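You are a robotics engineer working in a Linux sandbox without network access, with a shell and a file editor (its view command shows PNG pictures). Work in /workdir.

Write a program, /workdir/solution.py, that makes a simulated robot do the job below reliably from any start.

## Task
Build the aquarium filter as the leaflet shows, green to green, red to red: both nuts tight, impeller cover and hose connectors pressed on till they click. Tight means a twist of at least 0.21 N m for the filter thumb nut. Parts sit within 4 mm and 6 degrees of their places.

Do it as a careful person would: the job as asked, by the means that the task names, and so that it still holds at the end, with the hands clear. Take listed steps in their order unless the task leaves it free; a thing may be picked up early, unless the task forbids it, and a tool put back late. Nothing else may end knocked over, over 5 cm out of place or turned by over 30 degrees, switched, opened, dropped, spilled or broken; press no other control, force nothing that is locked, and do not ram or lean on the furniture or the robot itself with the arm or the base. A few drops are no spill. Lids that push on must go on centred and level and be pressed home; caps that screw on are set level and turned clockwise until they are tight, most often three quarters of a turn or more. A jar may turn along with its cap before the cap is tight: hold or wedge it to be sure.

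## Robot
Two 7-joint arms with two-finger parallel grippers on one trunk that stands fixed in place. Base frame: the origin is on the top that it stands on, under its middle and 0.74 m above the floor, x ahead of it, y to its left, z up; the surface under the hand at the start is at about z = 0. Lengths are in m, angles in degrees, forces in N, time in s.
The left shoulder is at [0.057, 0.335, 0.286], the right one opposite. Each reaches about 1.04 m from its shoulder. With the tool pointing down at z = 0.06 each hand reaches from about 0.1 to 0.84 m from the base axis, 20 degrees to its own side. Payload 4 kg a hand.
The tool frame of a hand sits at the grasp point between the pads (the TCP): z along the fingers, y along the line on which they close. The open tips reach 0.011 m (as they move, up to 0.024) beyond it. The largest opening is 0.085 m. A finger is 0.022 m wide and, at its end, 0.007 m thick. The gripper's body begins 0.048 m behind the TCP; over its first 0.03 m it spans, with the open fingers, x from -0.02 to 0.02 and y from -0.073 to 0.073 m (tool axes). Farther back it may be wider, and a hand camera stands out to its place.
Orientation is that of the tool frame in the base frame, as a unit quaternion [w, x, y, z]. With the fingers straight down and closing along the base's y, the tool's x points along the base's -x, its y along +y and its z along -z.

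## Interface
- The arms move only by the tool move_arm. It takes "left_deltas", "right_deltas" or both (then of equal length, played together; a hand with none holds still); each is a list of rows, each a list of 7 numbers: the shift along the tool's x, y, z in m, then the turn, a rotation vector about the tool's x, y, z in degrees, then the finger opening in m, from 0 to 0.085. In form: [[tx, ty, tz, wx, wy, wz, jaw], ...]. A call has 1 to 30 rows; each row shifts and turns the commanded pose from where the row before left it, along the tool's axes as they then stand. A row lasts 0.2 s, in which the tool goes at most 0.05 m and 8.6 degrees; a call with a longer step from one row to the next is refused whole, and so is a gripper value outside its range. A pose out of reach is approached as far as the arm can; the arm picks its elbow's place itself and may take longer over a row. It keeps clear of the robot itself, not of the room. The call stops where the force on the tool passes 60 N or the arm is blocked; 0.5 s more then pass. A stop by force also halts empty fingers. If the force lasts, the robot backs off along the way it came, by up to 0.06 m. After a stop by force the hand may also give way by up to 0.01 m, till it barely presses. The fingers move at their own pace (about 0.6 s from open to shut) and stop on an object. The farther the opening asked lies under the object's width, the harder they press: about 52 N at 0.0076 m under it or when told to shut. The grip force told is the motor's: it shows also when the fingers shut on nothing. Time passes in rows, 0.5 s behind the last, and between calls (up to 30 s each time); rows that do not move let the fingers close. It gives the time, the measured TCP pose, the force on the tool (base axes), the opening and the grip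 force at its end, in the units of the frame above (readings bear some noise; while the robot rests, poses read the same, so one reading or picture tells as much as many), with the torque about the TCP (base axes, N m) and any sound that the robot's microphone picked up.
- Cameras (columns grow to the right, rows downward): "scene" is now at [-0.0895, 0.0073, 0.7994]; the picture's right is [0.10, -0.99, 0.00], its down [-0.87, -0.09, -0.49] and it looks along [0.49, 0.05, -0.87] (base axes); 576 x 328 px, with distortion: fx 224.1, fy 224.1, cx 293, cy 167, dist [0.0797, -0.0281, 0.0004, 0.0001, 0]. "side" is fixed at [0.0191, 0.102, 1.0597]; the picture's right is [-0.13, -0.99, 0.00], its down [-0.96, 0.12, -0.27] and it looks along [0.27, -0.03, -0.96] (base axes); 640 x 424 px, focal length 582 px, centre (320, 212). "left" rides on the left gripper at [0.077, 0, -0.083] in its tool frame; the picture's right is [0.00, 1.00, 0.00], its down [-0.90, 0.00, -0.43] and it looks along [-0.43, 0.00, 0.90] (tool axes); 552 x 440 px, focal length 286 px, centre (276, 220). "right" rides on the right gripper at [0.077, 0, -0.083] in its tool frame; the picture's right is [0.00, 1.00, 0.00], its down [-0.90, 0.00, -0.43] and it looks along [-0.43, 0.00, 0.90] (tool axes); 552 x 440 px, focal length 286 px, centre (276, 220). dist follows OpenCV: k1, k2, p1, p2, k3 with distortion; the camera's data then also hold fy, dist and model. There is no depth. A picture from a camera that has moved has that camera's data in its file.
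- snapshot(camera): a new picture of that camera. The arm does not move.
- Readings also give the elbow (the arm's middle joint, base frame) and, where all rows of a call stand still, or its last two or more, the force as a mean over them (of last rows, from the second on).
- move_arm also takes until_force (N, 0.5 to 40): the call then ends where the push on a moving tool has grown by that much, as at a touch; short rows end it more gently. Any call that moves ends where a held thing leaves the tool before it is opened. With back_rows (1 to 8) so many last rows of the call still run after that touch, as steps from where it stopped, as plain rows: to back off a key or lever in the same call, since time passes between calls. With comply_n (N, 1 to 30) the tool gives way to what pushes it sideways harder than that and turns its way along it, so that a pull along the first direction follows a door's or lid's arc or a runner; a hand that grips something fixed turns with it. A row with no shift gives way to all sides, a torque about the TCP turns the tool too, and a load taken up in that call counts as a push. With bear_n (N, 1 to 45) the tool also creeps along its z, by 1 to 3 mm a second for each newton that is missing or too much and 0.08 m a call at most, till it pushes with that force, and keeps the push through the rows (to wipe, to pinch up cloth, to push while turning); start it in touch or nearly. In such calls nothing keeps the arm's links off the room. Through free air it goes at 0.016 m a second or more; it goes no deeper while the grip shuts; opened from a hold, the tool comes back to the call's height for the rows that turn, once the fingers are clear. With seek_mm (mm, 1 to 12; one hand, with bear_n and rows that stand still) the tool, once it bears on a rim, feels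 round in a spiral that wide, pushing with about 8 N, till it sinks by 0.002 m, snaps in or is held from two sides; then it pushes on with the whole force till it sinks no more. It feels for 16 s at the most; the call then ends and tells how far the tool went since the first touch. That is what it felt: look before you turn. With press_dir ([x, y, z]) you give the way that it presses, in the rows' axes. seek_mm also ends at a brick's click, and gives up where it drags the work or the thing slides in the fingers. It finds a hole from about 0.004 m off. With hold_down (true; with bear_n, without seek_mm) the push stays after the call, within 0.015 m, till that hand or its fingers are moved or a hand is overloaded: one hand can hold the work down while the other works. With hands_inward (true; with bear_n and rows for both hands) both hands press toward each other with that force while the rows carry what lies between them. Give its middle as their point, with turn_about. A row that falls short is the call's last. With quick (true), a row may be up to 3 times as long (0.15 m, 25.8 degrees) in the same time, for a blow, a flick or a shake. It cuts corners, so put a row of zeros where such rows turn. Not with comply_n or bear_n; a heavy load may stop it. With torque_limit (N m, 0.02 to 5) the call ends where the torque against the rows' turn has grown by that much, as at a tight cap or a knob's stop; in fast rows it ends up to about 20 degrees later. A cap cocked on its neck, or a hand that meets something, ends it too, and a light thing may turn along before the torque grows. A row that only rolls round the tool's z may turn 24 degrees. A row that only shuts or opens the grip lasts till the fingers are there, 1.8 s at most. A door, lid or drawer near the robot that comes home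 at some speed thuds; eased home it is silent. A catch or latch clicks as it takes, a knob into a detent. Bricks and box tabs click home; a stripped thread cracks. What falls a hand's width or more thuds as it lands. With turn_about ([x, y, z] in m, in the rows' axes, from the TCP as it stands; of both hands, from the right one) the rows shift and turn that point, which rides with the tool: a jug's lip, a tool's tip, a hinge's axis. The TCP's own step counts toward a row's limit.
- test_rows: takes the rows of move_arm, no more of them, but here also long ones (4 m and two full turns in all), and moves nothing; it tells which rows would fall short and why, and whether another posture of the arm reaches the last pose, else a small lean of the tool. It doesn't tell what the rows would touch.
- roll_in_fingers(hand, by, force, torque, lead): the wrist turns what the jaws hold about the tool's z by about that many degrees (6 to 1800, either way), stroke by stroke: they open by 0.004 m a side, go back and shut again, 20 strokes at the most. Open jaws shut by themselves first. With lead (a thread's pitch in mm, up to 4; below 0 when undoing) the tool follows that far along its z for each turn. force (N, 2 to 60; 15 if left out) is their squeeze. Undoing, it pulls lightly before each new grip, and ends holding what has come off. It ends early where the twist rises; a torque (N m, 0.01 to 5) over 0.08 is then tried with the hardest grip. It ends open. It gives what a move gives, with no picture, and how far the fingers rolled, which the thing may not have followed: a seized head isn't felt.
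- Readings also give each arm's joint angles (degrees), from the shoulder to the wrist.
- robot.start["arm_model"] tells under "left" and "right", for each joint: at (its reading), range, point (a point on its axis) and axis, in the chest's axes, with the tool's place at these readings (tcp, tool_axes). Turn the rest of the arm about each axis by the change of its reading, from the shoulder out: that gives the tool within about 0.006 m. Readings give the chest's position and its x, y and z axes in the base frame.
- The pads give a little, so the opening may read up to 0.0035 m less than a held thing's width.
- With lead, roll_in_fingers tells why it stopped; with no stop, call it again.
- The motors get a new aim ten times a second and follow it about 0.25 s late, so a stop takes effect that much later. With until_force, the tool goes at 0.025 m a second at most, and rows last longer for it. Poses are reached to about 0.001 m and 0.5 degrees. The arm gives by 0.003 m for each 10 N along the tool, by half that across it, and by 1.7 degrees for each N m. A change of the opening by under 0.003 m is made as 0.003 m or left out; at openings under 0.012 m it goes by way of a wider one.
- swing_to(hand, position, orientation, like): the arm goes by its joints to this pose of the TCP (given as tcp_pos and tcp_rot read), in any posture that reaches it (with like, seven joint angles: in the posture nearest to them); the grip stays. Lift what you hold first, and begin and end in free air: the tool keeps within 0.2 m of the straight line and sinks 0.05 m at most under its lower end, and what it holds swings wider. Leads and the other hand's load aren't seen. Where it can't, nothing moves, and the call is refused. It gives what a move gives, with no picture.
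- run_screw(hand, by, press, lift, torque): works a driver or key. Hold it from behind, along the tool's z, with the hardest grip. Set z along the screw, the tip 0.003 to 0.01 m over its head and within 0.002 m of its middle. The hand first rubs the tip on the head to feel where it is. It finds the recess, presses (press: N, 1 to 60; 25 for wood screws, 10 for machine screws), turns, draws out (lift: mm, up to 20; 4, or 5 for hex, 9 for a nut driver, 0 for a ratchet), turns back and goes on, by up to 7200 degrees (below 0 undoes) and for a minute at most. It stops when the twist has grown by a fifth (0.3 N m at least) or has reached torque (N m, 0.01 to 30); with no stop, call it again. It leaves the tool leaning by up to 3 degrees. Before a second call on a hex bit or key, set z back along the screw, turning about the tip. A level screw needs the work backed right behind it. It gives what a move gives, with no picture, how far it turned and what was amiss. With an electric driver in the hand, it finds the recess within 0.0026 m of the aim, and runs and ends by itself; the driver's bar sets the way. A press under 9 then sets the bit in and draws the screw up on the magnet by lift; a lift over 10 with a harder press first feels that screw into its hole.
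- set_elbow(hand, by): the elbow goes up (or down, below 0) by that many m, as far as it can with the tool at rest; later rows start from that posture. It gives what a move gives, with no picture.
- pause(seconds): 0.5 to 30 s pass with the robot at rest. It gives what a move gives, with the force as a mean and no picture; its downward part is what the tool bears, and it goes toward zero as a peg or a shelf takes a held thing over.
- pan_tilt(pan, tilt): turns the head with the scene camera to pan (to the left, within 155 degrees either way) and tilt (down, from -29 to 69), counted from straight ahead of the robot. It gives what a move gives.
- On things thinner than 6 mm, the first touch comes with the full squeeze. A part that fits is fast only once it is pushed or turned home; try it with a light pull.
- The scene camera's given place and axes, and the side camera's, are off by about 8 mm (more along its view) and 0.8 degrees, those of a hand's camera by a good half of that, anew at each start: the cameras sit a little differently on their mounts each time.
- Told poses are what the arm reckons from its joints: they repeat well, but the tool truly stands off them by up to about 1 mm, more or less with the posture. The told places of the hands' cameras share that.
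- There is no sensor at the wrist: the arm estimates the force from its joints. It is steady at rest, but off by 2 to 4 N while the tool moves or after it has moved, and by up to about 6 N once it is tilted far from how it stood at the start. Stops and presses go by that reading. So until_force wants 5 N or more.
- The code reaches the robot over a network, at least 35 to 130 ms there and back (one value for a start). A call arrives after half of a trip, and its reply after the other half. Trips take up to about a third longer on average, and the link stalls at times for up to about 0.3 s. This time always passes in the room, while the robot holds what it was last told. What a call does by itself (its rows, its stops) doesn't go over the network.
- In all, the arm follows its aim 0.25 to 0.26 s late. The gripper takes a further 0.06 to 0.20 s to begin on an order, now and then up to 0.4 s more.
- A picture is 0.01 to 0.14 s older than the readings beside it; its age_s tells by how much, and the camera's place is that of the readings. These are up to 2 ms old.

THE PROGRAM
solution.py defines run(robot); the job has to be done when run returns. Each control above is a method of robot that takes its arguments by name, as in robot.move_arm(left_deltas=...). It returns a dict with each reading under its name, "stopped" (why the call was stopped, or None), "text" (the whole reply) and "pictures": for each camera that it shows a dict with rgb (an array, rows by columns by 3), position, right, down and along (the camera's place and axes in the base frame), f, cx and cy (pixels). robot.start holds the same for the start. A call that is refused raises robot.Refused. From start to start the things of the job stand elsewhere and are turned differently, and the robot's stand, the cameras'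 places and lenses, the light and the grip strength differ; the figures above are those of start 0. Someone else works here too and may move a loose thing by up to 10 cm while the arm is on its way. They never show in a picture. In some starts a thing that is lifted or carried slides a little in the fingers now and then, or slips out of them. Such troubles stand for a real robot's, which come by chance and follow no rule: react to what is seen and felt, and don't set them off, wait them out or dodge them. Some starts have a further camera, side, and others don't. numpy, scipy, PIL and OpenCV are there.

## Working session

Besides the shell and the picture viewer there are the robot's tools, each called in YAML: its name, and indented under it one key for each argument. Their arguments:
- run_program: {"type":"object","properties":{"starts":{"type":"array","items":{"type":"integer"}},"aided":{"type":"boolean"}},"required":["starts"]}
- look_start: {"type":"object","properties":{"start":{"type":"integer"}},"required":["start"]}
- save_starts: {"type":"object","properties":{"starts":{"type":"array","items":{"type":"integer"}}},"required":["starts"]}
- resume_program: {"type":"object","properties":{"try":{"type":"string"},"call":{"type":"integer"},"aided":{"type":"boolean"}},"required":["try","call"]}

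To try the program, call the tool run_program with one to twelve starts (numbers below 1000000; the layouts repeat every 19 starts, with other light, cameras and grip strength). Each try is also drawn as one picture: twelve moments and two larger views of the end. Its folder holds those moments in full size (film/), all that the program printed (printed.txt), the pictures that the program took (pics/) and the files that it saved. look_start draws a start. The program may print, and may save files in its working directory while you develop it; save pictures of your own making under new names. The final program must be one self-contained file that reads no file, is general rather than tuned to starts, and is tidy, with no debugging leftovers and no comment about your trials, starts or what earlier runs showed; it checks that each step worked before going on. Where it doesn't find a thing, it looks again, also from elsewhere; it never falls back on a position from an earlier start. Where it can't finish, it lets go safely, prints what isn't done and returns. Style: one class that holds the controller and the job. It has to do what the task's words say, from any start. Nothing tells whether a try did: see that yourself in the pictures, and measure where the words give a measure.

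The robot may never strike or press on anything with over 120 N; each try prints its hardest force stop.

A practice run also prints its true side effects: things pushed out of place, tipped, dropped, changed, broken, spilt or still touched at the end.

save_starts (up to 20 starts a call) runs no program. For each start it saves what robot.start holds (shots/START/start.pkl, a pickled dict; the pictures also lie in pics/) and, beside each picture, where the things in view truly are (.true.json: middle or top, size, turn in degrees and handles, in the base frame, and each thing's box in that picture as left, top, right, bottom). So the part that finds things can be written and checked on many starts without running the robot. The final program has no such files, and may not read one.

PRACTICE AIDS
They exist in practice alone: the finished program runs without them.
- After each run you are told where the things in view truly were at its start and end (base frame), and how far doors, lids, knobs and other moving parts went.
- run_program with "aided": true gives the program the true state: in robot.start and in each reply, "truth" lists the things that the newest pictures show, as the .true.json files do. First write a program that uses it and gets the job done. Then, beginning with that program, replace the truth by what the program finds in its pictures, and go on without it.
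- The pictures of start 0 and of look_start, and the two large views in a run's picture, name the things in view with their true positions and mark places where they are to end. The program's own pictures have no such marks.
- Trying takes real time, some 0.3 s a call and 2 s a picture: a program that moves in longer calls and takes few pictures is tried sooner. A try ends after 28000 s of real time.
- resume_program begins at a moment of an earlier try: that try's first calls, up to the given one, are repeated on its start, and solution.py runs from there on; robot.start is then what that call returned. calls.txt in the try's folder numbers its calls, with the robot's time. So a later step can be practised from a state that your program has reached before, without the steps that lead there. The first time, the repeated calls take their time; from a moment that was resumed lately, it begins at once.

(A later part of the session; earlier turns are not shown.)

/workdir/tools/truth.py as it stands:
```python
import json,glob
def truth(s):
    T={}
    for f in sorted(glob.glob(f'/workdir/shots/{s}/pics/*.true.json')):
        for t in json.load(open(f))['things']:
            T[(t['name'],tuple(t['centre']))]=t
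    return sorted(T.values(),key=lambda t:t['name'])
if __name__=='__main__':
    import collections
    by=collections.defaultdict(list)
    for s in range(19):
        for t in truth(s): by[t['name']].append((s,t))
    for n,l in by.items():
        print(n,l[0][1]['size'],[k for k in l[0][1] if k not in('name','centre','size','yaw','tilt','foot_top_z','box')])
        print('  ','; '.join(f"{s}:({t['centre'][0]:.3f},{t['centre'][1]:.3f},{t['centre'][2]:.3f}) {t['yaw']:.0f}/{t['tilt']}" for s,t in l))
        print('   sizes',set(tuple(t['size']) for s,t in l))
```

```bash
cd /workdir && sed -n 141,400p src/i_job.py; cat src/z_run.py
```

```text
    def over(self, seat, height):
        """Tool pose that holds the part at a height over its seat."""
        return self.filter.frame @ raised(seat, height) @ inverse(self.load.hold)

    def height_over(self, seat):
        return (inverse(self.filter.frame @ seat) @ self.tool() @ self.load.hold)[2, 3]

    def line_up(self, seat):
        """Brings the part close over its seat, going by pictures that show both."""
        entry = self.load.part.sort.entry
        self.travel(self.load.hand, self.over(seat, 0))
        for height in (0.035, 0.009, 0.009, 0.009, 0.009):
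            self.move(self.over(seat, entry + height))
            view = self.look()
            self.check_load(view)
            self.track(self.filter, view, 0.002 if height > 0.01 else 0.001)
            shift, turned = gap_between(self.aim, self.over(seat, entry + height))
            if height < 0.01 and shift < 0.0015 and turned < 1.2:
                return self.move(self.over(seat, entry + 0.005))
        raise RuntimeError(f'the {self.load.part.name} does not keep still')

    def lower(self, seat, height, pace, force):
        """Lowers the part to a height over its seat, or till it meets something; tells whether it did."""
        way = self.height_over(seat) - height
        return way > 0 and self.feel(raised(self.aim, -way), pace, force)

    def wriggle(self):
        """Feels for the way on where the part has caught on an edge."""
        self.bear(8, seek_mm=2.5)
        self.ease()

    def enter(self, seat):
        """Gets the part past the mouth of its seat."""
        part = self.load.part
        self.lower(seat, part.sort.entry - 0.007, MM, 6)
        if self.height_over(seat) > part.sort.entry - 0.004:
            self.wriggle()
        self.expect(self.height_over(seat) < part.sort.entry - 0.004, f'the {part.name} catches on the rim')
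        part.rolled = 0

    def slide_in(self, seat):
        """Lowers a loose part to its seat. The impeller drops the last bit, as the fingers would meet its well."""
        part = self.load.part
        for _ in range(3):
            if self.lower(seat, 0.005, 0.003, 9) and self.height_over(seat) > 0.008:
                self.wriggle()
        self.lower(seat, 0.002 if part.name == 'impeller' else -0.002, 0.0008, 6)
        self.expect(self.height_over(seat) < 0.3 * part.sort.entry, f'the {part.name} sticks')

    def press_home(self, seat):
        """Presses harder and harder till the part clicks."""
        part = self.load.part
        self.lower(seat, 0, MM, 6)
        for force in (14, 24, 34, 45):
            if not part.fast:
                self.bear(force)
        if not part.fast:
            self.glide(raised(self.aim, -0.003), 0.0005)
        self.ease()
        self.expect(part.fast, f'the {part.name} does not click')

    def roll(self, by, torque):
        stopped = self.call('roll_in_fingers', hand=self.hand, by=by, force=15, torque=torque, lead=math.copysign(PITCH, by))
        self.aims[self.hand], self.jaw[self.hand] = self.tool(), self.felt('finger_gap')
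        self.load.part.rolled += math.copysign(self.reading['fingers rolled'], by)
        return stopped

    def screw_tight(self, seat):
        """Centres the fingers on the stud and turns the nut till it is tight. One that binds early is undone."""
        nut, grip = self.load.part, self.load.grip
        self.set_jaw(grip.width + 0.008)
        centred = self.filter.frame @ raised(seat, max(0, self.height_over(seat))) @ grip.frame
        self.move(centred)
        self.load.hold = inverse(grip.frame)
        for _ in range(5):
            stopped = self.roll(1800, TIGHT)
            if stopped:
                break
        twisted = 'torque' in str(stopped)
        nut.fast = twisted and nut.rolled > THREAD
        if not nut.fast:
            while twisted and nut.rolled > -180 and not self.roll(-900, 2 * TIGHT):
                pass
            self.set_jaw(grip.width - grip.squeeze)
            raise RuntimeError('the nut does not run down')

    def standing_in(self, part, seat):
        """How far a part's middle is from its place in the filter, and the seat turned as the part now stands."""
        sits = inverse(self.filter.frame) @ part.frame
        off = carry(sits, part.sort.middle) - carry(seat, part.sort.middle)
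        return off, pose(*seat[:3, 3]) @ turn(Z, heading(sits[:3, 0]))

    def started(self, part, seat):
        """Whether a part that was let go already stands in the mouth of its seat."""
        off = self.standing_in(part, seat)[0]
        return math.hypot(*off[:2]) < 0.005 and off[2] < part.sort.entry - 0.004 and abs(part.frame[2, 2]) > 0.98

    def confirm(self, part, seat, leeway):
        """Looks whether a loose part sits in its place, by the leeway too high at most."""
        view = self.look()
        self.track(self.filter, view, 0.002)
        found = in_seat(part.sort, self.filter.frame @ seat, self.sight(view, part))
        part.lost = found is None
        self.expect(found, f'the {part.name} is not in its place')
        part.frame = found.frame
        off = self.standing_in(part, seat)[0]
        self.expect(math.hypot(*off[:2]) < 0.0035 and off[2] < leeway and angle(part.frame[:3, 2], Z) < 5,
                    f'the {part.name} is not home')

    # ------------------------------------------------------------ the job

    def cramp(self, frame):
        """How awkward it is to get a hand straight down to the seats of the round parts, with the case at this pose."""
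        costs = []
        for name, x, z in LEAFLET:
            sort = KINDS[name]
            if sort.round:
                goals = [frame @ pose(x * MM, 0, z * MM) @ twin @ sort.grips[0].frame for twin in sort.upright]
                costs.append(min(self.easiest(hand, goals, OPEN / 2, self.filter)[0] for hand in HANDS))
        return max(costs)

    def make_room(self):
        """Slides the empty case a little way if some of its seats are out of the hands' reach."""
        self.find(self.filter)
        here = self.filter.frame
        if self.cramp(here) > 6:
            frames = [turn(Z, way) @ pose(0.04) @ turn(Z, -way) @ here @ turn(Z, yaw) for way in ALL_ROUND for yaw in (0, -12, 12)]
            ways = self.picks(self.filter, here, self.filter.sort.grips)
            for frame, way in itertools.product(sorted(self.roomy(self.filter, frames), key=self.cramp)[:5], ways):
                if self.placing(way, [frame])[0] < 6:
                    self.grasp(way)
                    self.move(at_height(frame @ inverse(way.hold), self.aim[2, 3]), 0.002)
                    self.let_go()
                    return self.track(self.filter, self.look(), 0.003)

    def fetch(self, part, seat):
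        """Gets the part into a hand so that it can go in, by way of the table if need be; gives its turned seat."""
        for _ in range(5):
            self.find(self.filter)
            if self.load:
                turned = self.seating(self.load, seat)[1]
                if turned is not None:
                    return turned
                self.set_down(self.stopover([self.load], seat)[1])
            self.find(part)
            way = self.direct_way(part, part.frame, seat)
            if way:
                self.pick(way)
                continue
            ways = self.picks(part, part.frame, part.sort.grips)
            self.expect(ways, f'no hand can take the {part.name}')
            way, frame = self.stopover(ways, seat)
            self.pick(way)
            self.set_down(frame)
        raise RuntimeError(f'the {part.name} cannot be taken so that it goes in')

    def bring(self, part, seat):
        """Has the part held in the mouth of its seat; gives the seat, turned to suit the hold."""
        self.find(self.filter)
        if not self.load:
            self.find(part)
            way = self.started(part, seat) and self.direct_way(part, part.frame, seat)
            if way:
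                self.grasp(way)
                return self.standing_in(part, seat)[1]
        seat = self.fetch(part, seat)
        self.line_up(seat)
        self.enter(seat)
        return seat

    def install(self, part, seat):
        """Puts a part in and checks it: by its click, by its twist, or by touch and sight."""
        if not part.fast:
            seat = self.bring(part, seat)
            finish = self.press_home if part.name in SNAP_ON else self.screw_tight if part.name == 'nut' else self.slide_in
            finish(seat)
            bottomed = self.height_over(seat) < 0.003 and self.felt('finger_force') > 10
            self.let_go()
            if not part.fast:
                self.confirm(part, seat, 0.007 if bottomed else 0.0035)
        off, turned = self.standing_in(part, seat)
        self.parts = [other for other in self.parts if other is not part]
        self.filter.sort = with_part(self.filter.sort, part.sort, seat if part.fast else pose(*off[:2]) @ turned)

    def recover(self):
        """After a setback, rises clear and sorts out what is still in the hand. What is held fast is let go."""
        self.call('pause', seconds=1.0)
        self.aims[self.hand] = self.tool()
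        self.ease()
        if self.load and self.load.hand == self.hand:
            if self.load.part.fast:
                self.let_go()
            elif not self.grasps():
                self.load.part.frame, self.load.part.lost = self.tool() @ self.load.hold, True
                self.load = None
        if self.aim[2, 3] < TRAVEL_HEIGHT and self.glide(at_height(self.aim, TRAVEL_HEIGHT), 0.004, until_force=7):
            if self.load:
                self.let_go()
        if not self.load:
            self.set_jaw(OPEN)
        elif not self.load.sure:
            self.unload()

    def persist(self, step, *arguments):
        """Tries a step till it has worked."""
        setback, self.tried = None, []
        for _ in range(TRIES):
            try:
                if setback:
                    self.recover()
                return step(*arguments)
            except (RuntimeError, self.robot.Refused) as trouble:
                setback = trouble
                self.note(trouble)
        raise RuntimeError(setback)

    def note(self, trouble):
        pass

    def build(self):
        todo = list(LEAFLET)
        try:
            for self.hand in HANDS:
                self.glide(at_height(self.aim, SURVEY_HEIGHT))
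            self.persist(self.survey)
            self.persist(self.make_room)
            while todo:
                name, x, z = todo[0]
                part = min((part for part in self.parts if part.name == name), key=lambda part: part.lost)
                self.persist(self.install, part, pose(x * MM, 0, z * MM))
                todo.pop(0)
        except RuntimeError as trouble:
            print(f'Stopped: {trouble}. Not fitted: {", ".join(name for name, _, _ in todo)}.')
        self.finish()

    def finish(self):
        """Sets down what is still held and takes the hand away."""
        try:
            if self.load:
                self.recover()
            if self.load:
                self.unload()
            self.glide(raised(self.aim, 0.08))
        except (RuntimeError, self.robot.Refused) as trouble:
            print(f'The hand could not be cleared: {trouble}.')


def run(robot):
    FilterBuilder(robot).build()
```

```bash
cd /workdir && cat src/c_fit.py src/d_find.py
```

```text
# ---------------------------------------------------------------- fitting shapes to pictures

def project(view, points):
    local = carry(inverse(view.frame), points)
    depth = np.maximum(local[..., 2:], 1e-4)
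    return local[..., :2] / depth * view.focal + view.centre


def sample(image, pixels, outside=0.0):
    """Bilinear values of an image at an array of (column, row) places."""
    flat = pixels.reshape(-1, pixels.shape[-2], 2).astype(np.float32)
    values = cv2.remap(image, flat, None, cv2.INTER_LINEAR, borderValue=(outside,) * 3)
    return values.reshape(pixels.shape[:-1] + image.shape[2:])


def visible(view, points):
    """Which points lie inside the picture with nothing known in front of them."""
    pixels, eye, middle = project(view, points), view.frame[:3, 3], points.mean(0)
    shown = ((pixels > 4) & (pixels < 2 * view.centre - 4)).all(1)
    sight = np.linspace(eye, middle, 30)
    for form, frame in view.hiders:
        back = inverse(frame)
        near = carry(back, sight)
        apart = np.maximum(form.corners.min(0) - near, near - form.corners.max(0)).max(1).min()
        if shown.any() and apart < np.ptp(points, axis=0).max():
            shown[shown] = ~hidden(form, carry(back, points[shown]), carry(back, eye), 0.5 * MM)
    return shown


def probe(form, frame, view, reach):
    """Looks across each visible edge of a posed shape for edges in the picture.

    Gives how far (pixels) each edge point moves across its edge for a twist of the shape in its own
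    frame, and for each half pixel up to the reach the weight and exact offset of a picture edge.
    A crease between two faces in view often shows no contrast, so it has half the share of an outline.
    """
    to_camera = inverse(view.frame) @ frame
    edges = edges_from(form, inverse(to_camera)[:3, 3])
    edges = edges[visible(view, carry(frame, edges[:, 0]))]
    if not len(edges):
        return None
    pixels, local = project(view, carry(frame, edges[:, 0])), carry(to_camera, edges[:, 0])
    lens = np.concatenate([np.broadcast_to(np.eye(2), (len(local), 2, 2)), -local[:, :2, None] / local[:, 2:, None]], 2)
    lens = lens * view.focal / local[:, 2:, None] @ to_camera[:3, :3]
    along = (lens @ np.cross(edges[:, 1], edges[:, 2])[..., None])[..., 0]
    length = np.linalg.norm(along, axis=1, keepdims=True) + 1e-9
    along /= length
    across = along[:, ::-1] * (1, -1)
    shift = np.einsum('ni,nij->nj', across, lens)
    crease = np.einsum('nij,nj->ni', edges[:, 1:] @ to_camera[:3, :3].T, local).max(1) < -0.03 * local[:, 2]
    offsets = np.arange(-reach - 1, reach + 1.1, 0.5)
    line = pixels[:, None] + offsets[:, None] * across[:, None]
    profile = sum(sample(view.image, line + step * along[:, None]) for step in (-1, 0, 1)) / 3
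    slope = np.linalg.norm(profile[:, 2:] - profile[:, :-2], axis=2)
    before, here, after = slope[:, :-2], slope[:, 1:-1], slope[:, 2:]
    peak = (here > before) & (here >= after)
    exact = offsets[2:-2] + np.where(peak, 0.25 * (before - after) / np.minimum(before + after - 2 * here, -1e-6), 0)
    return Record(moves=np.c_[shift, np.cross(edges[:, 0], shift)], offset=exact, pixels=pixels,
                  weight=peak * here ** 2 / (here ** 2 + EDGE_CONTRAST ** 2),
                  share=np.minimum(1, length[:, 0] * form.step / 3) * np.where(crease, 0.5, 1))


def search(probed, moves, reach):
    """Step, in units of its own spread, that lays the most edge points on picture edges."""
    rng = np.random.default_rng(0)
    pick = rng.permutation(len(moves))[:500]
    moves, share, weight = np.float32(moves[pick]), probed.share[pick], np.float32(probed.weight[pick])

    def rate(steps, blur):
        bell = np.exp(-0.5 * (np.arange(-8, 9) / 2 / blur) ** 2, dtype=np.float32)
        padded = np.pad(weight, ((0, 0), (8, 8)))
        field = np.max([value * padded[:, k:k + weight.shape[1]] for k, value in enumerate(bell)], 0)
        field[:, [0, -1]] = field.mean()
        bins = np.clip(2 * (np.float32(steps) @ moves.T + reach) + 0.5, 0, field.shape[1] - 1).astype(np.int32)
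        return field[np.arange(len(moves)), bins] @ share / share.sum() - 0.004 * (steps ** 2).sum(-1)

    steps, seeds = 1.2 * rng.normal(size=(2500, moves.shape[1])), []
    steps = steps[np.argsort(-rate(steps, 1.8))]
    while len(seeds) < 12 and len(steps):
        seeds.append(steps[0])
        steps = steps[np.linalg.norm((steps - steps[0]) * np.std(moves, 0), axis=1) > 1.5]
    best = np.array(seeds)
    for blur, size in ((1.4, 0.35), (1.0, 0.17), (0.7, 0.08)):
        trials = best[:, None] + size * rng.normal(size=(len(best), 80, moves.shape[1]))
        trials[:, 0] = best
        scores = rate(trials, blur)
        best = trials[np.arange(len(best)), scores.argmax(1)]
    return best[scores.max(1).argmax()]


def settle(moves, probed, so_far, widths):
    """Least squares step to the nearest picture edges, and how well each edge point then agrees."""
    step = np.zeros(moves.shape[1])
    for width in widths:
        near = probed.weight * np.exp(-0.5 * ((probed.offset - (moves @ step)[:, None]) / width) ** 2)
        total = near.sum(1)
        weight = probed.share * total / (total + 0.15) / EDGE_NOISE ** 2
        aim = (near * probed.offset).sum(1) / (total + 1e-9)
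        grip = (moves.T * weight) @ moves + np.eye(len(step))
        step = np.linalg.solve(grip, moves.T @ (weight * aim) - so_far)
    return step, near.max(1), grip


def merge(probes):
    return Record(**{key: np.concatenate([getattr(one, key) for one in probes])
                     for key in ('moves', 'offset', 'weight', 'share')})


def fit(form, frame, views, freedom, reach=12):
    """Moves a shape onto its edges in the views.

    The rows of freedom are the twists, in the shape's frame, that it may make, each as large as it is unsure.
    Gives the pose, the share of the edges that agree, and how many edge points were in view.
    """
    so_far, found = np.zeros(len(freedom)), Record(frame=frame, score=0.0, count=0)
    for widths in ([None] if reach > 3 else []) + [(1.5, 1.2, 1.0), (1.0, 0.8, 0.7, 0.7)]:
        placed = frame @ nudge(so_far @ freedom)
        probes = [probe(form, placed, view, 4 if widths else reach) for view in views]
        if not any(probes):
            return found
        probed = merge([one for one in probes if one])
        moves = probed.moves @ freedom.T
        if widths is None:
            so_far = so_far + search(probed, moves, reach)
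        else:
            step, agree, grip = settle(moves, probed, so_far, widths)
            so_far = so_far + step
    return Record(frame=frame @ nudge(so_far @ freedom), score=agree @ probed.share / probed.share.sum(),
                  count=probed.share.sum(), doubt=freedom.T @ np.linalg.inv(grip) @ freedom)


def loose(frame, shift, spin, lift=0.0, tip=0.0):
    """Freedom of a thing on a level top: shift and lift in m, spin and tip in degrees."""
    sizes = np.array([shift, shift, lift, *np.radians([tip, tip, spin])])
    return (np.kron(np.eye(2), frame[:3, :3]) * sizes[:, None])[sizes > 0]


# ---------------------------------------------------------------- finding things by their colours

def table_balance(images):
    """Gains that bring the table, which fills most of the pictures, to its usual colour."""
    pixels = np.concatenate([image[::4, ::4].reshape(-1, 3) for image in images])
    hue, strength, value = cv2.cvtColor(pixels[None] / 255, cv2.COLOR_RGB2HSV)[0].T
    return WOOD_COLOUR / np.median(pixels[(abs(hue - 35) < 12) & (abs(strength - 0.55) < 0.25) & (value > 0.25)], 0)


def colours_in(image):
    """The class of each pixel of a balanced picture."""
    hue, strength, value = cv2.split(cv2.cvtColor(cv2.GaussianBlur(image, (0, 0), 0.6) / 255, cv2.COLOR_RGB2HSV))
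    table = np.quantile(np.r_[hue[(abs(hue - 36) < 12) & (strength > 0.35) & (value > 0.3)], [35] * 500], 0.3)
    vivid = strength + 0.42 * value
    rules = ((DARK, value < 0.2),
             (BLUE, (abs(hue - 212) < 17) & (strength > 0.55) & (strength * value > 0.22)),
             (GREEN, (abs(hue - 122) < 30) & (strength > 0.4)),
             (TEAL, (abs(hue - 168) < 20) & (strength > 0.2)),
             (RED, (abs(hue - 188) > 175) & (strength > 0.4)),
             (ORANGE, (strength > 0.5) & (hue < np.where(vivid > 1.1, 33, 26))),
             (YELLOW, (hue > table + 5) & (hue < 65) & (vivid > 0.93)),
             (WOOD, (abs(hue - 40) < 20) & (strength > np.maximum(0.3, 0.8 - value / 2))),
             (DARK, value < 0.37))
    return np.select([rule for _, rule in rules], [colour for colour, _ in rules], PALE).astype(np.uint16)


def silhouette(view, form, frame):
    """Which pixels a posed shape covers."""
    mask = np.zeros(view.image.shape[:2], np.uint8)
    for solid in form.solids:
        points = carry(frame, outline(solid, 0.01)[:, 0] if solid.radii is not None else corners(solid))
        if (carry(inverse(view.frame), points)[:, 2] > 0.005).all():
            cv2.fillConvexPoly(mask, cv2.convexHull(np.rint(project(view, points)).astype(np.int32)), 1)
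    return mask


def grown(mask, pixels):
    return cv2.dilate(mask.astype(np.uint8), np.ones((2 * pixels + 1,) * 2, np.uint8)) > 0


def level_map(view, values, height):
    """What a picture shows of a level plane, on the grid of the table's map; zero where it shows nothing."""
    plane = np.array([[CELL, 0, MAP_CORNER[0]], [0, CELL, MAP_CORNER[1]], [0, 0, height], [0, 0, 1]])
    lens = np.array([[view.focal, 0, view.centre[0]], [0, view.focal, view.centre[1]], [0, 0, 1]])
    homography = lens @ (inverse(view.frame) @ plane)[:3]
    ahead = np.add.outer(np.arange(MAP_SIZE[1]) * homography[2, 1], np.arange(MAP_SIZE[0]) * homography[2, 0])
    flags = cv2.INTER_NEAREST | cv2.WARP_INVERSE_MAP
    return cv2.warpPerspective(values, homography, MAP_SIZE, flags=flags) * (ahead + homography[2, 2] > 0)


def count_views(views, colours, height):
    """For each cell of a level plane, how many views show one of the colours there, and how many show it at all."""
    shown = np.array([level_map(view, view.colours, height) for view in views])
    return ((shown & colours) > 0).sum(0), (shown > KNOWN).sum(0)


def guesses(sort, rest, views):
    """Poses at which cuts through a resting part lie on its colours while the space round them does not."""
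    reach, cuts = round(sort.size / CELL) + 4, []
    for colours, points in sort.marks:
        points = carry(rest, points)
        for height in np.quantile(points[:, 2], (0.15, 0.85)):
            cut = np.zeros((2 * reach + 1,) * 2, np.float32)
            near = np.rint(16 * (points[np.abs(points[:, 2] - height) < 0.006, :2] / CELL + reach))
            cv2.fillConvexPoly(cut, cv2.convexHull(near.astype(np.int32)), 1, shift=4)
            around = grown(cut, 3) & ~grown(cut, 1)
            hits, seen = count_views(views, colours, height)
            cuts.append((np.float32(hits / (seen + 0.5)), np.float32(cut / cut.sum() - 0.7 * around / around.sum())))
    yaws = range(0, 360, 10 if reach < 20 else 6)
    turns = [cv2.getRotationMatrix2D((reach, reach), -yaw, 1) for yaw in yaws]
    scores = np.array([sum(cv2.filter2D(votes, -1, cv2.warpAffine(cut, turned, cut.shape)) for votes, cut in cuts)
                       for turned in turns]) / len(cuts)
    best = scores.max(0)
    peaks = np.argwhere((best == cv2.dilate(best, np.ones((7, 7)))) & (best > 0.2))
    for row, column in sorted(peaks, key=lambda peak: -best[tuple(peak)])[:6]:
        place = pose(*MAP_CORNER + CELL * np.array([column, row])) @ turn(Z, yaws[scores[:, row, column].argmax()])
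        yield best[row, column], place @ rest
        if len(sort.twins) == 1 or sort.round and abs(rest[2, 2]) < 0.9:
            yield best[row, column], place @ turn(Z, 180) @ rest


def colours_at(view, points):
    """The colours that a view shows at points; zero where they are out of sight."""
    pixels = project(view, points)[None].astype(np.float32)
    return cv2.remap(view.colours, pixels, None, cv2.INTER_NEAREST)[0] * visible(view, points)


def views_on(sort, frame, views):
    """The views that show a posed part best, and the largest share of it that any of them shows."""
    points = carry(frame, sort.skin[::1 + len(sort.skin) // 40])
    shares = np.array([(colours_at(view, points) > KNOWN).mean() for view in views])
    worth = shares / [np.linalg.norm(view.frame[:3, 3] - frame[:3, 3]) for view in views]
    return [views[k] for k in np.argsort(-worth)[:5] if worth[k] >= 0.3 * worth.max()], shares.max()


def fill(sort, frame, views):
    """Share of a posed part and of its marks that the views show in the right colours."""
    shares = []
    for colours, points in sort.marks:
        inner = carry(frame, 0.8 * points[::1 + len(points) // 150] + 0.2 * points.mean(0))
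        shown = np.concatenate([colours_at(view, inner) for view in views])
        shaded = colours | DARK if colours & PALE else colours
        shares.append((((shown & shaded) > 0).sum() + 3) / ((shown > KNOWN).sum() + 4))
    return np.mean(shares)


def match(sort, frame, views, freedom, reach=12):
    """Fits a part near a pose on the views that show it best, and tells whether it is there."""
    views = views_on(sort, frame, views)[0]
    found = fit(sort.form, frame, views, freedom, reach)
    found.fill = fill(sort, found.frame, views)
    found.there = found.score > 0.42 and found.fill > 0.5
    found.worth = found.score + found.fill / 2
    return found


def play(sort, frame, shift, lift=0.0):
    """Freedom of a part to shift, to turn by as much as moves its outline that far, and to lean unless it stands flat."""
    spin = 0 if sort.round and abs(frame[2, 2]) > 0.9 else math.degrees(shift / sort.size)
    return loose(frame, shift, spin, lift, 0.05 if frame[2, 2] > 0.9 and frame[2, 3] < 0.003 else 1.5)


def best_of(matches):
    return max((found for found in matches if found.there), key=lambda found: found.worth, default=None)


def halo(sort, frame, views):
    """Share of the space round a posed part that the views show in the part's colours."""
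    masks = [silhouette(view, sort.form, frame) for view in views]
    around = np.concatenate([view.colours[grown(mask, 6) & ~grown(mask, 2)] for view, mask in zip(views, masks)])
    return ((around & sort.colours) > 0).sum() / ((around > 0).sum() + 1)


def hunt(sort, views, likely=()):
    """Looks for a part at the likely poses, and then all over the views in any way that it can lie."""
    def shown(frames):
        matches = [match(sort, frame, views, play(sort, frame, 0.004), 8) for frame in frames]
        return [found for found in matches if found.there and views_on(sort, found.frame, views)[1] > 0.15]

    found = best_of(shown(likely))
    if found and found.score > 0.55:
        return found
    ranked = sorted(((2 * score + fill(sort, frame, views_on(sort, frame, views)[0]), frame)
                     for rest in sort.rests for score, frame in guesses(sort, rest, views)), key=lambda guess: -guess[0])
    others = [other for other in shown(frame for _, frame in ranked[:10])
              if halo(sort, other.frame, views_on(sort, other.frame, views)[0]) < 0.45]
    return best_of(others + [found] if found else others)


def blank_out(view, balls):
    """Marks what the balls cover in a view as not shown."""
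    local = carry(inverse(view.frame), balls[:, :3])
    for pixel, place, radius in zip(project(view, balls[:, :3]), local, balls[:, 3]):
        if place[2] > 0.12:
            size = view.focal * radius * np.linalg.norm(place) / place[2] ** 2
            cv2.circle(view.colours, np.rint(pixel).astype(int).tolist(), round(size), 0, -1)


def wipe(views, sort, frame):
    """Marks a part as known in the views, so that it is not found again."""
    for view in views:
        view.colours[grown(silhouette(view, sort.form, frame), 2) & (view.colours > 0)] = KNOWN
        view.hiders.append((sort.form, frame))


def leftovers(views):
    """Balls on the surface of all that still stands out from the table in the views."""
    heights, solid = np.arange(0.008, 0.3, 2 * CELL), []
    for height in heights:
        wood, seen = count_views(views, WOOD | YELLOW, height)
        free = wood + (height > 0.04) * count_views(views, KNOWN, height)[0]
        filled = (seen - wood >= 2) & (free <= 0.25 * (seen - wood))
        solid.append(cv2.morphologyEx(np.uint8(filled), cv2.MORPH_OPEN, np.ones((3, 3))))
    solid = np.array(solid)[:, ::2, ::2] > 0
    pieces = ndimage.label(solid)[0]
    solid &= np.isin(pieces, pieces[0])
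    level, row, column = np.nonzero(solid & ~ndimage.binary_erosion(solid, border_value=1))
    return np.c_[MAP_CORNER + 2 * CELL * np.c_[column, row], heights[level], np.full(len(level), 1.5 * CELL)]
```

```bash
cd /workdir && cat dev/base.py dev/trace.py tools/plan1.py tools/stock.py tools/dbg2.py; python3 - <<'E'
import re
t=open('runs/016_start30/printed.txt').read()
print(t[:900])
E
sed -n 14,24p runs/016_start30/log.txt | grep -v model | cut -c1-700
```

```text
import pickle, time, traceback, os
np.set_printoptions(suppress=True, linewidth=200, precision=2)
LOGF = open('log.txt', 'w', buffering=1)
def log(*a): print(*a, file=LOGF)
def fmt(T): return '[%.1f %.1f %.1f yaw %.1f tilt %.1f]' % (*(T[:3, 3] / MM), heading(T[:3, 0]), angle(T[:3, 2], Z))
def fmtw(T):
    t = twist_of(T); return '(%.2f %.2f %.2f | %.2f %.2f %.2f)' % (*(t[:3] / MM), *np.degrees(t[3:]))
TRUE = {'filter case': 'case', 'drip stand': 'stand', 'filter impeller': 'impeller', 'impeller cover': 'cover', 'filter grid': 'grid',
        'carbon cartridge': 'carbon cartridge', 'blue filter foam': 'blue foam', 'black filter foam': 'black foam', 'filter lid': 'lid',
        'filter thumb nut': 'nut', 'red hose connector': 'red connector', 'green hose connector': 'green connector'}
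def true_frame(t):
    return pose(*t['centre']) @ turn(Z, t['yaw']) @ turn(Y, t['tilt'] if 'grid' not in t['name'] else 0) @ pose(z=-t['size'][2] / 2)
class Spy:
    def __init__(s, robot):
        s.robot, s.start, s.Refused, s.n, s.truth, s.hand = robot, robot.start, robot.Refused, 0, {}, 'right'
    def watch(s, o):
        T = o.get('truth') or []
        for t in T:
            old = s.seen.setdefault(t['name'], []); c = np.array(t['centre'])
            if any(np.linalg.norm(c - q) < 0.004 for q in old): continue
            held = s.dev and s.dev.load and TRUE.get(t['name']) == s.dev.load.part.name
            if len(old) >= (2 if t['name'] in ('filter grid', 'filter thumb nut') else 1) and not held: log('   TRUTH #%d' % s.n, t['name'], 'now', t['centre'], t['yaw'], t['tilt'], 'was', old[-1].tolist())
            if not held: old.append(c)
    dev = None; seen = {}
    def __getattr__(s, name):
        def f(**k):
            s.n += 1
            h = s.hand = k.get('hand') or ('left' if 'left_deltas' in k else 'right' if 'right_deltas' in k else s.hand)
            a = {x: y for x, y in k.items() if 'deltas' not in x and x not in ('orientation', 'like', 'hand')}
            if 'position' in a: a['position'] = np.round(a['position'], 3).tolist()
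            if name == 'move_arm':
                r = np.array(k[h + '_deltas']); a['rows'] = len(r); a['sum'] = np.round(r.sum(0)[:6] * [1e3, 1e3, 1e3, 1, 1, 1], 1).tolist(); a['jaw'] = round(float(r[-1, 6]) * 1e3, 1)
            try: o = getattr(s.robot, name)(**k)
            except s.robot.Refused as e:
                log('   #%d' % s.n, name, h, a, 'REFUSED', e); raise
            s.watch(o)
            if name == 'snapshot': s.truth = o.get('truth'); log('   #%d snap' % s.n, k['camera'])
            elif h + '_tcp_pos' in o:
                extra = [l for l in o['text'].split('\n') if l.strip() and not l.startswith(('left_', 'right_', 'time', 'chest', 'head pan')) and 'joints allow' not in l and not l.startswith('truth')]
                log('   #%d t%.0f' % (s.n, o['time']), name, h[0], a, '->', (np.array(o[h + '_tcp_pos']) * 1e3).round(1).tolist(), 'F', o[h + '_wrist_force'], 'M', o[h + '_torque'],
                    'gap %.1f %.0fN' % (o[h + '_finger_gap'] * 1e3, o[h + '_finger_force']), 'STOP' if o['stopped'] else '', ' | '.join(extra).replace('; the commanded pose now lies on the row\'s line, as far along as the tool got', '')[:500],
                    {x: y for x, y in o.items() if not x.startswith(('left', 'right', 'time', 'chest', 'head', 'text', 'stopped', 'pictures', 'truth'))} or '')
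            return o
        return f
_match = match
def match(sort, frame, views, freedom, reach=12):
    f = _match(sort, frame, views, freedom, reach); f.start = frame; MATCHES.append(f); del MATCHES[:-40]; return f
MATCHES = []
_in_fingers = in_fingers
def in_fingers(*a):
    f = _in_fingers(*a); MATCHES.append(f); return f
_near_by = near_by
def near_by(sort, frame, *a):
    f = _near_by(sort, frame, *a); f.start = frame; MATCHES[:] = [f]; return f
def tell(f): return 'score %.2f fill %.2f n %d %s' % (f.score, f.fill, f.count, fmtw(inverse(f.start) @ f.frame))
class Dev(FilterBuilder):
    views = []; setbacks = []
    def snap(self):
        v = super().snap(); v.n = self.robot.n; v.truth = self.robot.truth; v.notes = []; self.views.append(v)
        if len(self.views) > 30: self.flush(10)
        return v
    def flush(self, count):
        out = []
        for v in self.views[:count]:
            d = {k: x for k, x in vars(v).items() if k not in ('hiders', 'colours')}; d['image'] = cv2.imencode('.png', v.image.astype(np.uint8))[1]; out.append(d)
        del self.views[:count]
        if out: pickle.dump(out, open('views%04d.pkl' % out[0]['n'], 'wb'))
    def calibrate(self, views):
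        c = super().calibrate(views); log('calib %.2f' % c.score, fmtw(inverse(MOUNT) @ c.true), c.balance); return c
    def take_stock(self, views):
        t = time.process_time(); before = {id(p): p.lost for p in self.parts}; super().take_stock(views)
        log('stock %.0fs' % (time.process_time() - t), *['%s %s;' % (p.name, 'LOST' if p.lost else fmt(p.frame)) for p in self.parts if p.lost or before[id(p)]])
        for v in views: v.notes += [(p.sort.form, p.frame) for p in self.standing()]
    def err(self, name, sort, frame, view):
        c = carry(frame, sort.middle); T = [t for t in view.truth or [] if TRUE.get(t['name']) == name]
        if not T: return 'ERR ?'
        t = min(T, key=lambda t: np.linalg.norm(c - t['centre'])); e = (c - t['centre']) / MM
        if name == 'case': e = (carry(frame, [0, 0, 0.06]) - t['centre']) / MM
        return 'ERR %.1f %.1f %.1f tilt %.0f/%.0f%s' % (*e, angle(frame[:3, 2], Z), t['tilt'], ' BAD' if np.abs(e).max() > 3 else '')
    def track(self, part, view, *a):
        try: super().track(part, view, *a)
        finally: log('track', part.name, tell(MATCHES[-1]), fmt(MATCHES[-1].frame), self.err(part.name, part.sort, MATCHES[-1].frame, view)); view.notes.append((part.sort.form, MATCHES[-1].frame))
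    def check_load(self, view):
        L = self.load; hold = L.hold; MATCHES.clear(); view.load = (L.part.name, L.hold, L.grip, L.score); view.others = [(p.name, p.frame) for p in self.parts if not p.lost and p is not L.part]
        try: super().check_load(view)
        finally:
            if MATCHES:
                f = MATCHES[-1]; view.notes.append((L.part.sort.form, f.frame)); view.held = f.frame
                log('load', L.part.name, 'score %.2f fill %.2f n %d tries %d' % (f.score, f.fill, f.count, len(MATCHES)), 'change', fmtw(inverse(view.tool) @ f.frame @ inverse(hold)), self.err(L.part.name, L.part.sort, f.frame, view))
    def confirm(self, part, seat, leeway):
        try: super().confirm(part, seat, leeway)
        finally:
            v = self.views[-1]; off = self.standing_in(part, seat)[0]
            log('confirm', part.name, 'lost' if part.lost else '', 'off', (off / MM).round(1), 'leeway', leeway, 'tilt %.1f' % angle(part.frame[:3, 2], Z), self.err(part.name, part.sort, part.frame, v)); v.notes.append((part.sort.form, part.frame))
    def stopover(self, ways, seat):
        t = time.process_time()
        try: return super().stopover(ways, seat)
        finally:
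            if time.process_time() - t > 15 and not os.path.exists('plan.pkl'):
                pickle.dump(({k: v for k, v in self.robot.start.items() if k != 'pictures'}, [(p.name, p.sort, p.frame, p.lost) for p in self.parts], self.clutter, self.spots, seat, ways[0].part.name), open('plan.pkl', 'wb'))
    def height_over(self, seat):
        if getattr(self, 'hn', 0) != self.robot.n: log('   at', fmtw(inverse(self.filter.frame @ seat) @ self.tool() @ self.load.hold))
        self.hn = self.robot.n; return super().height_over(seat)
    def grasp(self, way):
        log('pick', way.part.name, way.hand, 'lean', way.grip.lean, 'fits', way.grip.fits, 'cost %.1f' % way.cost, 'cpu %.0f' % time.process_time()); super().grasp(way)
    def set_down(self, frame): log('set down', fmt(frame)); super().set_down(frame)
    def persist(self, step, *a): self.step = a[0].name if a else step.__name__; log('=====', self.step, '#%d' % self.robot.n); super().persist(step, *a)
    def note(self, trouble): log('SETBACK #%d' % self.robot.n, trouble); self.setbacks.append('%s #%d: %s' % (self.step, self.robot.n, str(trouble)[:50]))
    def dump(self):
        self.flush(99)
        pickle.dump(dict(start={k: v for k, v in self.robot.start.items() if k != 'pictures'}, parts=[(p.name, p.frame, p.lost) for p in self.parts], clutter=self.clutter, spots=self.spots, cameras=self.cameras), open('state.pkl', 'wb'))
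def run(robot):
    d = Dev(Spy(robot)); d.robot.dev = d
    try: d.build()
    except Exception: log(traceback.format_exc()); print(traceback.format_exc()[-500:])
    log('END', d.setbacks); print(len(d.setbacks), 'setbacks'); d.dump()
# offline: survey from a recorded dataset, then plan every step
from lib import *
_src=open('/workdir/dev/base.py').read(); exec(_src[_src.index('def fmt('):_src.index('class Spy')])
import time
def stocked(s):
    if s>28:
        import show
        run='012_start%d'%s; b=FilterBuilder(Record(start=show.load(run)['start'])); V=[v for v in show.views(run)[:18] if v.tool[2,3]>0.41]
    else:
      d=pickle.load(open(glob.glob(f'/workdir/runs/010_start{s}/survey.pkl')[-1],'rb')); b=FilterBuilder(Record(start=d['start'])); V=[]
      for e in d['views']:
        v=Record(**e); v.image=cv2.imdecode(v.image,1).astype(np.float32)
        v.body=np.concatenate([b.frame_balls()]+[beads(forward(b.chains[h],v.joints[h])[1][1:6],0.05) for h in HANDS]); V.append(v)
    b.tour=lambda hand,goals:[v for v in V if v.hand==hand]; b.survey(); return b
def cached(s,fresh=False):
    f=f'/tmp/stock{s}.pkl'
    if fresh or not os.path.exists(f):
        b=stocked(s); pickle.dump((b.robot.start,[(p.frame,p.lost) for p in b.parts],b.clutter,b.spots),open(f,'wb'))
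    st,P,c,sp=pickle.load(open(f,'rb')); b=FilterBuilder(Record(start=st)); b.clutter,b.spots=c,sp
    for p,(f,l) in zip(b.parts,P): p.frame,p.lost=f,l
    return b
def plan(b,s):
    out=['cramp %.1f'%b.cramp(b.filter.frame)]
    for name,x,z in LEAFLET:
        t=time.process_time(); part=[p for p in b.parts if p.name==name][0]; seat=pose(x*MM,0,z*MM); txt=name[:5]
        if part.lost: out.append(txt+' LOST'); continue
        for _ in range(3):
            way=b.direct_way(part,part.frame,seat)
            if way: txt+=' %s%d %.1f+%.1f'%(way.hand[0],way.grip.lean,way.cost,b.seating(way,seat)[0]); b.hand=way.hand; break
            ways=b.picks(part,part.frame,part.sort.grips)
            if not ways: txt+=' ***NOPICK'; break
            try: way,f=b.stopover(ways,seat)
            except RuntimeError: txt+=' ***NOSPOT'; break
            txt+=' (%s%d %.1f t%.0f)'%(way.hand[0],way.grip.lean,way.cost,angle(f[:3,2],Z)); part.frame=f
        b.parts=[p for p in b.parts if p is not part]; b.filter.sort=with_part(b.filter.sort,part.sort,seat); dt=time.process_time()-t
        out.append(txt+(' %.0fs'%dt if dt>3 else ''))
    print(s,'|'.join(out),flush=True)
if __name__=='__main__':
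    for s in map(int,sys.argv[1:]): plan(cached(s,'FRESH' in os.environ),s)
from plan1 import *
import truth
for s in map(int,sys.argv[1:]):
    b=cached(s,True); print(s,*['%s %s'%(p.name,'LOST' if p.lost else fmt(p.frame)) for p in b.parts if p.lost or p.name=='nut'],len(b.clutter),flush=True)
from plan1 import *
import collections
def ready(s,name,idx=0):
    b=cached(s); p=[p for p in b.parts if p.name==name][idx]
    for n,x,z in LEAFLET:
        if n==name: seat=pose(x*MM,0,z*MM); break
        q=[q for q in b.parts if q.name==n][0]; b.parts=[r for r in b.parts if r is not q]; b.filter.sort=with_part(b.filter.sort,q.sort,pose(x*MM,0,z*MM))
    return b,p,seat
def why(s,name,idx=0,top=8):
    b,p,seat=ready(s,name,idx); print(s,name,fmt(p.frame)); rows=[]
    for grip in p.sort.grips:
        for k,t in enumerate([p.frame@t@grip.frame for t in p.sort.twins]):
            if not points_down(t): continue
            t2=raised(t,max(0,MM-lowest(gripper(grip.width),t))); whole=gripper(min(OPEN,grip.width+.008),True)
            if lowest(whole,t2)<0: continue
            fr=[raised(t2,h) for h in (0,.02,.05,.1,.17)]
            for h in HANDS:
                c=b.stances(h,[t2],0.16)[1].min()
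                r=dict(parts=clearance(whole,fr,b.things(p)).min(),body0=clearance(whole,fr[:2],b.bodies[h]).min(),body=clearance(whole,fr,b.bodies[h]).min())
                rows.append((min(r['parts'],r['body0']-.005)-(0.05 if c>20 else 0),h[0],grip.lean,grip.fits,'toolz',t2[:3,2].round(2),'x',t2[:3,0].round(1),'cost %.1f'%c,{a:round(x/MM) for a,x in r.items()}))
    for r in sorted(rows,key=lambda r:-r[0])[:top]: print('  ',*r[1:])
if __name__=='__main__':
  for a in sys.argv[1:]:
    s,name,*i=a.split(':'); why(int(s),name,int(i[0]) if i else 0)
{'stopped': None, 'text': "right hand would fall short: row 26, 27, 28, 29 (row 26: the arm would meet the robot's body; short by 0.007 m and 0.0 degrees; no clear posture reaches the last pose from here; it does with the tool turned by [0.0, 15.0, 0.0] degrees about the base axes)", 'right hand would fall short': "row 26, 27, 28, 29 (row 26: the arm would meet the robot's body; short by 0.007 m and 0.0 degrees; no clear posture reaches the last pose from here; it does with the tool turned by [0.0, 15.0, 0.0] degrees about the base axes)", 'truth': [{'name': 'filter case', 'centre': [0.226, -0.046, 0.06], 'size': [0.238, 0.09, 0.12], 'yaw': -93.0, 'tilt': 0, 'foot_top_z': [0.0, 0.12]}, {'name': 'filter impeller', 'centre': [0.076, -0.027, 0.022], 'size': [0.029, 0.029, 0.043], 'yaw': -5.0, 'tilt': 0, 'foot_top_z': [0.0, 0.043]}, {'name': 'filter grid', 'centre': [0.18, 0.242, 0.05], 'siz
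right [240.0 -160.0 30.0 yaw -0.0 tilt 180.0] [-40.0 -160.0 30.0 yaw -0.0 tilt 180.0] 0.3s right hand would fall short: row 5, 6, 7, 8, 9, 10, 11, 12, 13, 14, 15, 16, 17, 18, 19, 20, 21, 22, 23, 24, 25, 26, 27, 28, 29 (row 5: joint 4 at its end (1 is at the shoulder); short by 0.01 m and 0.0 degrees; no clear posture reaches the last pose from here; it does with the tool turned by [0.0, -15.0, 0.0] degrees about the base axes)
right [300.0 0.0 250.0 yaw -90.0 tilt 180.0] [300.0 0.0 250.0 yaw 100.0 tilt 180.0] 0.4s right hand would fall short: row 18, 19, 20, 21, 22, 23, 24, 25, 26, 27, 28, 29 (row 18: joint 6, 7 at its end (1 is at the shoulder); short by 0.001 m and 3.0 degrees; another posture of the arm reaches the last pose)
right [300.0 0.0 250.0 yaw 90.0 tilt 180.0] [300.0 0.0 250.0 yaw -100.0 tilt 180.0] 0.1s every row is in reach
pan [0.0, 60.0]
left [180.0 0.0 60.0 yaw -0.0 tilt 180.0] [40.0 0.0 60.0 yaw -0.0 tilt 180.0] 0.3s left hand would fall short: row 26, 27, 28, 29 (row 26: the arm would meet the robot's body; short by 0.007 m and 0.0 degrees; no clear posture reaches the last pose from here; it does with the tool turned by [0.0, 15.0, 0.0] degrees about the base axes)
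left [180.0 0.0 30.0 yaw -0.0 tilt 140.0] [40.0 0.0 30.0 yaw -0.0 tilt 140.0] 0.4s left hand would fall short: row 29 (row 29: the arm would meet the robot's body; short by 0.007 m and 0.0 degrees; no clear posture reaches the last pose from here)
```

```bash
cd /workdir
grep -h "left the tool" runs/01[345]_*/log.txt | cut -c1-330 | sed 's/F \[.*gap/gap/' | head -40; echo; grep -h REFUSED runs/01[345]_*/log.txt | sed 's/.*REFUSED//' | sed 's/[0-9.]\+/N/g' | sort | uniq -c | sort -rn | head; ls runs | tail -40 | tr '\n' ' '
```

```text
   #20 t330 swing_to r {'position': [0.286, -0.32, 0.24]} -> [281.8, -492.3, 244.8] gap 9.2 0N STOP heard: thud | stopped (right hand): the held thing left the tool; the commanded pose is now the measured one {'heard': 'thud'}
   #277 t533 move_arm l {'rows': 3, 'sum': [-21.2, -0.0, -21.2, 0.0, 0.0, 0.0], 'jaw': 28.8} -> [493.3, -122.5, 119.2] gap 29.1 0N STOP stopped in row 3 (left hand): the held thing left the tool; the commanded pose is now the measured one 
SETBACK #277 stopped in row 3 (left hand): the held thing left the tool; the commanded pose is now the measured one
   #351 t694 move_arm r {'rows': 3, 'sum': [-7.7, 0.0, -29.0, 0.0, 0.0, 0.0], 'jaw': 58.7} -> [341.2, -261.9, 116.5] gap 58.8 0N STOP stopped in row 3 (right hand): the held thing left the tool; the commanded pose is now the measured one 
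SETBACK #351 stopped in row 3 (right hand): the held thing left the tool; the commanded pose is now the measured one
   #273 t436 swing_to r {'position': [0.234, 0.08, 0.424]} -> [234.1, 79.9, 423.6] gap 22.4 0N STOP heard: thud | stopped (right hand): the held thing left the tool; the commanded pose is now the measured one {'heard': 'thud'}
SETBACK #273 stopped (right hand): the held thing left the tool; the commanded pose is now the measured one
   #313 t517 swing_to r {'position': [0.098, 0.185, 0.313]} -> [97.3, 189.1, 413.4] gap 22.7 0N STOP heard: thud | stopped (right hand): the held thing left the tool; the commanded pose is now the measured one {'heard': 'thud'}
SETBACK #313 stopped (right hand): the held thing left the tool; the commanded pose is now the measured one
   #273 t485 swing_to l {'position': [0.307, 0.061, 0.24]} -> [410.5, 174.0, 240.7] gap 58.8 0N STOP heard: thud | stopped (left hand): the held thing left the tool; the commanded pose is now the measured one {'heard': 'thud'}
SETBACK #273 stopped (left hand): the held thing left the tool; the commanded pose is now the measured one
   #485 t1227 move_arm r {'rows': 2, 'sum': [-26.1, -0.2, -30.3, 0.0, 0.0, 0.0], 'jaw': 19.6} -> [405.7, -289.1, 239.6] gap 19.4 0N STOP heard: thud | stopped in row 2 (right hand): the held thing left the tool; the commanded pose is now the measured one {'heard': 'thud'}
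SETBACK #485 stopped in row 2 (right hand): the held thing left the tool; the commanded pose is now the measured one
   #377 t661 swing_to l {'position': [0.386, 0.022, 0.2]} -> [273.0, -129.8, 201.3] gap 22.7 0N STOP heard: thud | stopped (left hand): the held thing left the tool; the commanded pose is now the measured one {'heard': 'thud'}
SETBACK #377 stopped (left hand): the held thing left the tool; the commanded pose is now the measured one
   #485 t1195 swing_to l {'position': [0.329, -0.193, 0.28]} -> [316.6, -178.5, 258.3] gap 19.7 0N STOP heard: thud | stopped (left hand): the held thing left the tool; the commanded pose is now the measured one {'heard': 'thud'}
SETBACK #485 stopped (left hand): the held thing left the tool; the commanded pose is now the measured one
   #555 t1318 swing_to r {'position': [0.204, -0.17, 0.32]} -> [218.1, -172.5, 319.5] gap 19.7 0N STOP heard: thud | stopped (right hand): the held thing left the tool; the commanded pose is now the measured one {'heard': 'thud'}
SETBACK #555 stopped (right hand): the held thing left the tool; the commanded pose is now the measured one
END ['nut #377: stopped (left hand): the held thing left the tool;', 'red connector #485: stopped (left hand): the held thing left the tool;', 'red connector #555: stopped (right hand): the held thing left the tool', 'red connector #631: the red connector is askew in the fingers', 'red connector #665: the red connector is askew 
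   #305 t527 move_arm l {'rows': 4, 'sum': [0.0, 0.2, -109.3, 0.0, 0.0, 0.0], 'jaw': 36.0} -> [440.7, -37.8, 193.0] gap 36.5 0N STOP stopped in row 4 (left hand): the held thing left the tool; the commanded pose is now the measured one 
SETBACK #305 stopped in row 4 (left hand): the held thing left the tool; the commanded pose is now the measured one
   #336 t600 move_arm r {'until_force': 7, 'rows': 28, 'sum': [-0.0, 0.2, -108.8, 0.0, 0.0, 0.0], 'jaw': 36.0} -> [444.8, -34.7, 91.4] gap 36.5 0N STOP stopped in row 1 (right hand): the held thing left the tool; the commanded pose is now the measured one 
   #804 t1422 swing_to l {'position': [0.31, 0.181, 0.2]} -> [321.1, -44.2, 211.3] gap 23.2 0N STOP heard: thud | stopped (left hand): the held thing left the tool; the commanded pose is now the measured one {'heard': 'thud'}
SETBACK #804 stopped (left hand): the held thing left the tool; the commanded pose is now the measured one
END ['lid #305: stopped in row 4 (left hand): the held thing left ', 'lid #334: the lid is out of the fingers', 'nut #683: the left hand finds no way', 'nut #804: stopped (left hand): the held thing left the tool;', 'red connector #894: the left hand finds no way', 'red connector #896: the left hand finds no way', 'red connector

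    466  it found no way there; nothing moved
010_start20 010_start21 010_start22 010_start23 010_start24 010_start25 010_start26 010_start27 010_start28 011_start38 011_start41 011_start48 011_start52 012_start29 012_start30 012_start31 012_start32 012_start33 012_start34 012_start35 012_start36 012_start37 012_start45 012_start46 012_start60 013_start32 014_start33 015_start39 015_start40 015_start42 015_start43 015_start44 015_start47 015_start50 015_start53 015_start55 015_start56 015_start57 015_start79 016_start30 
```

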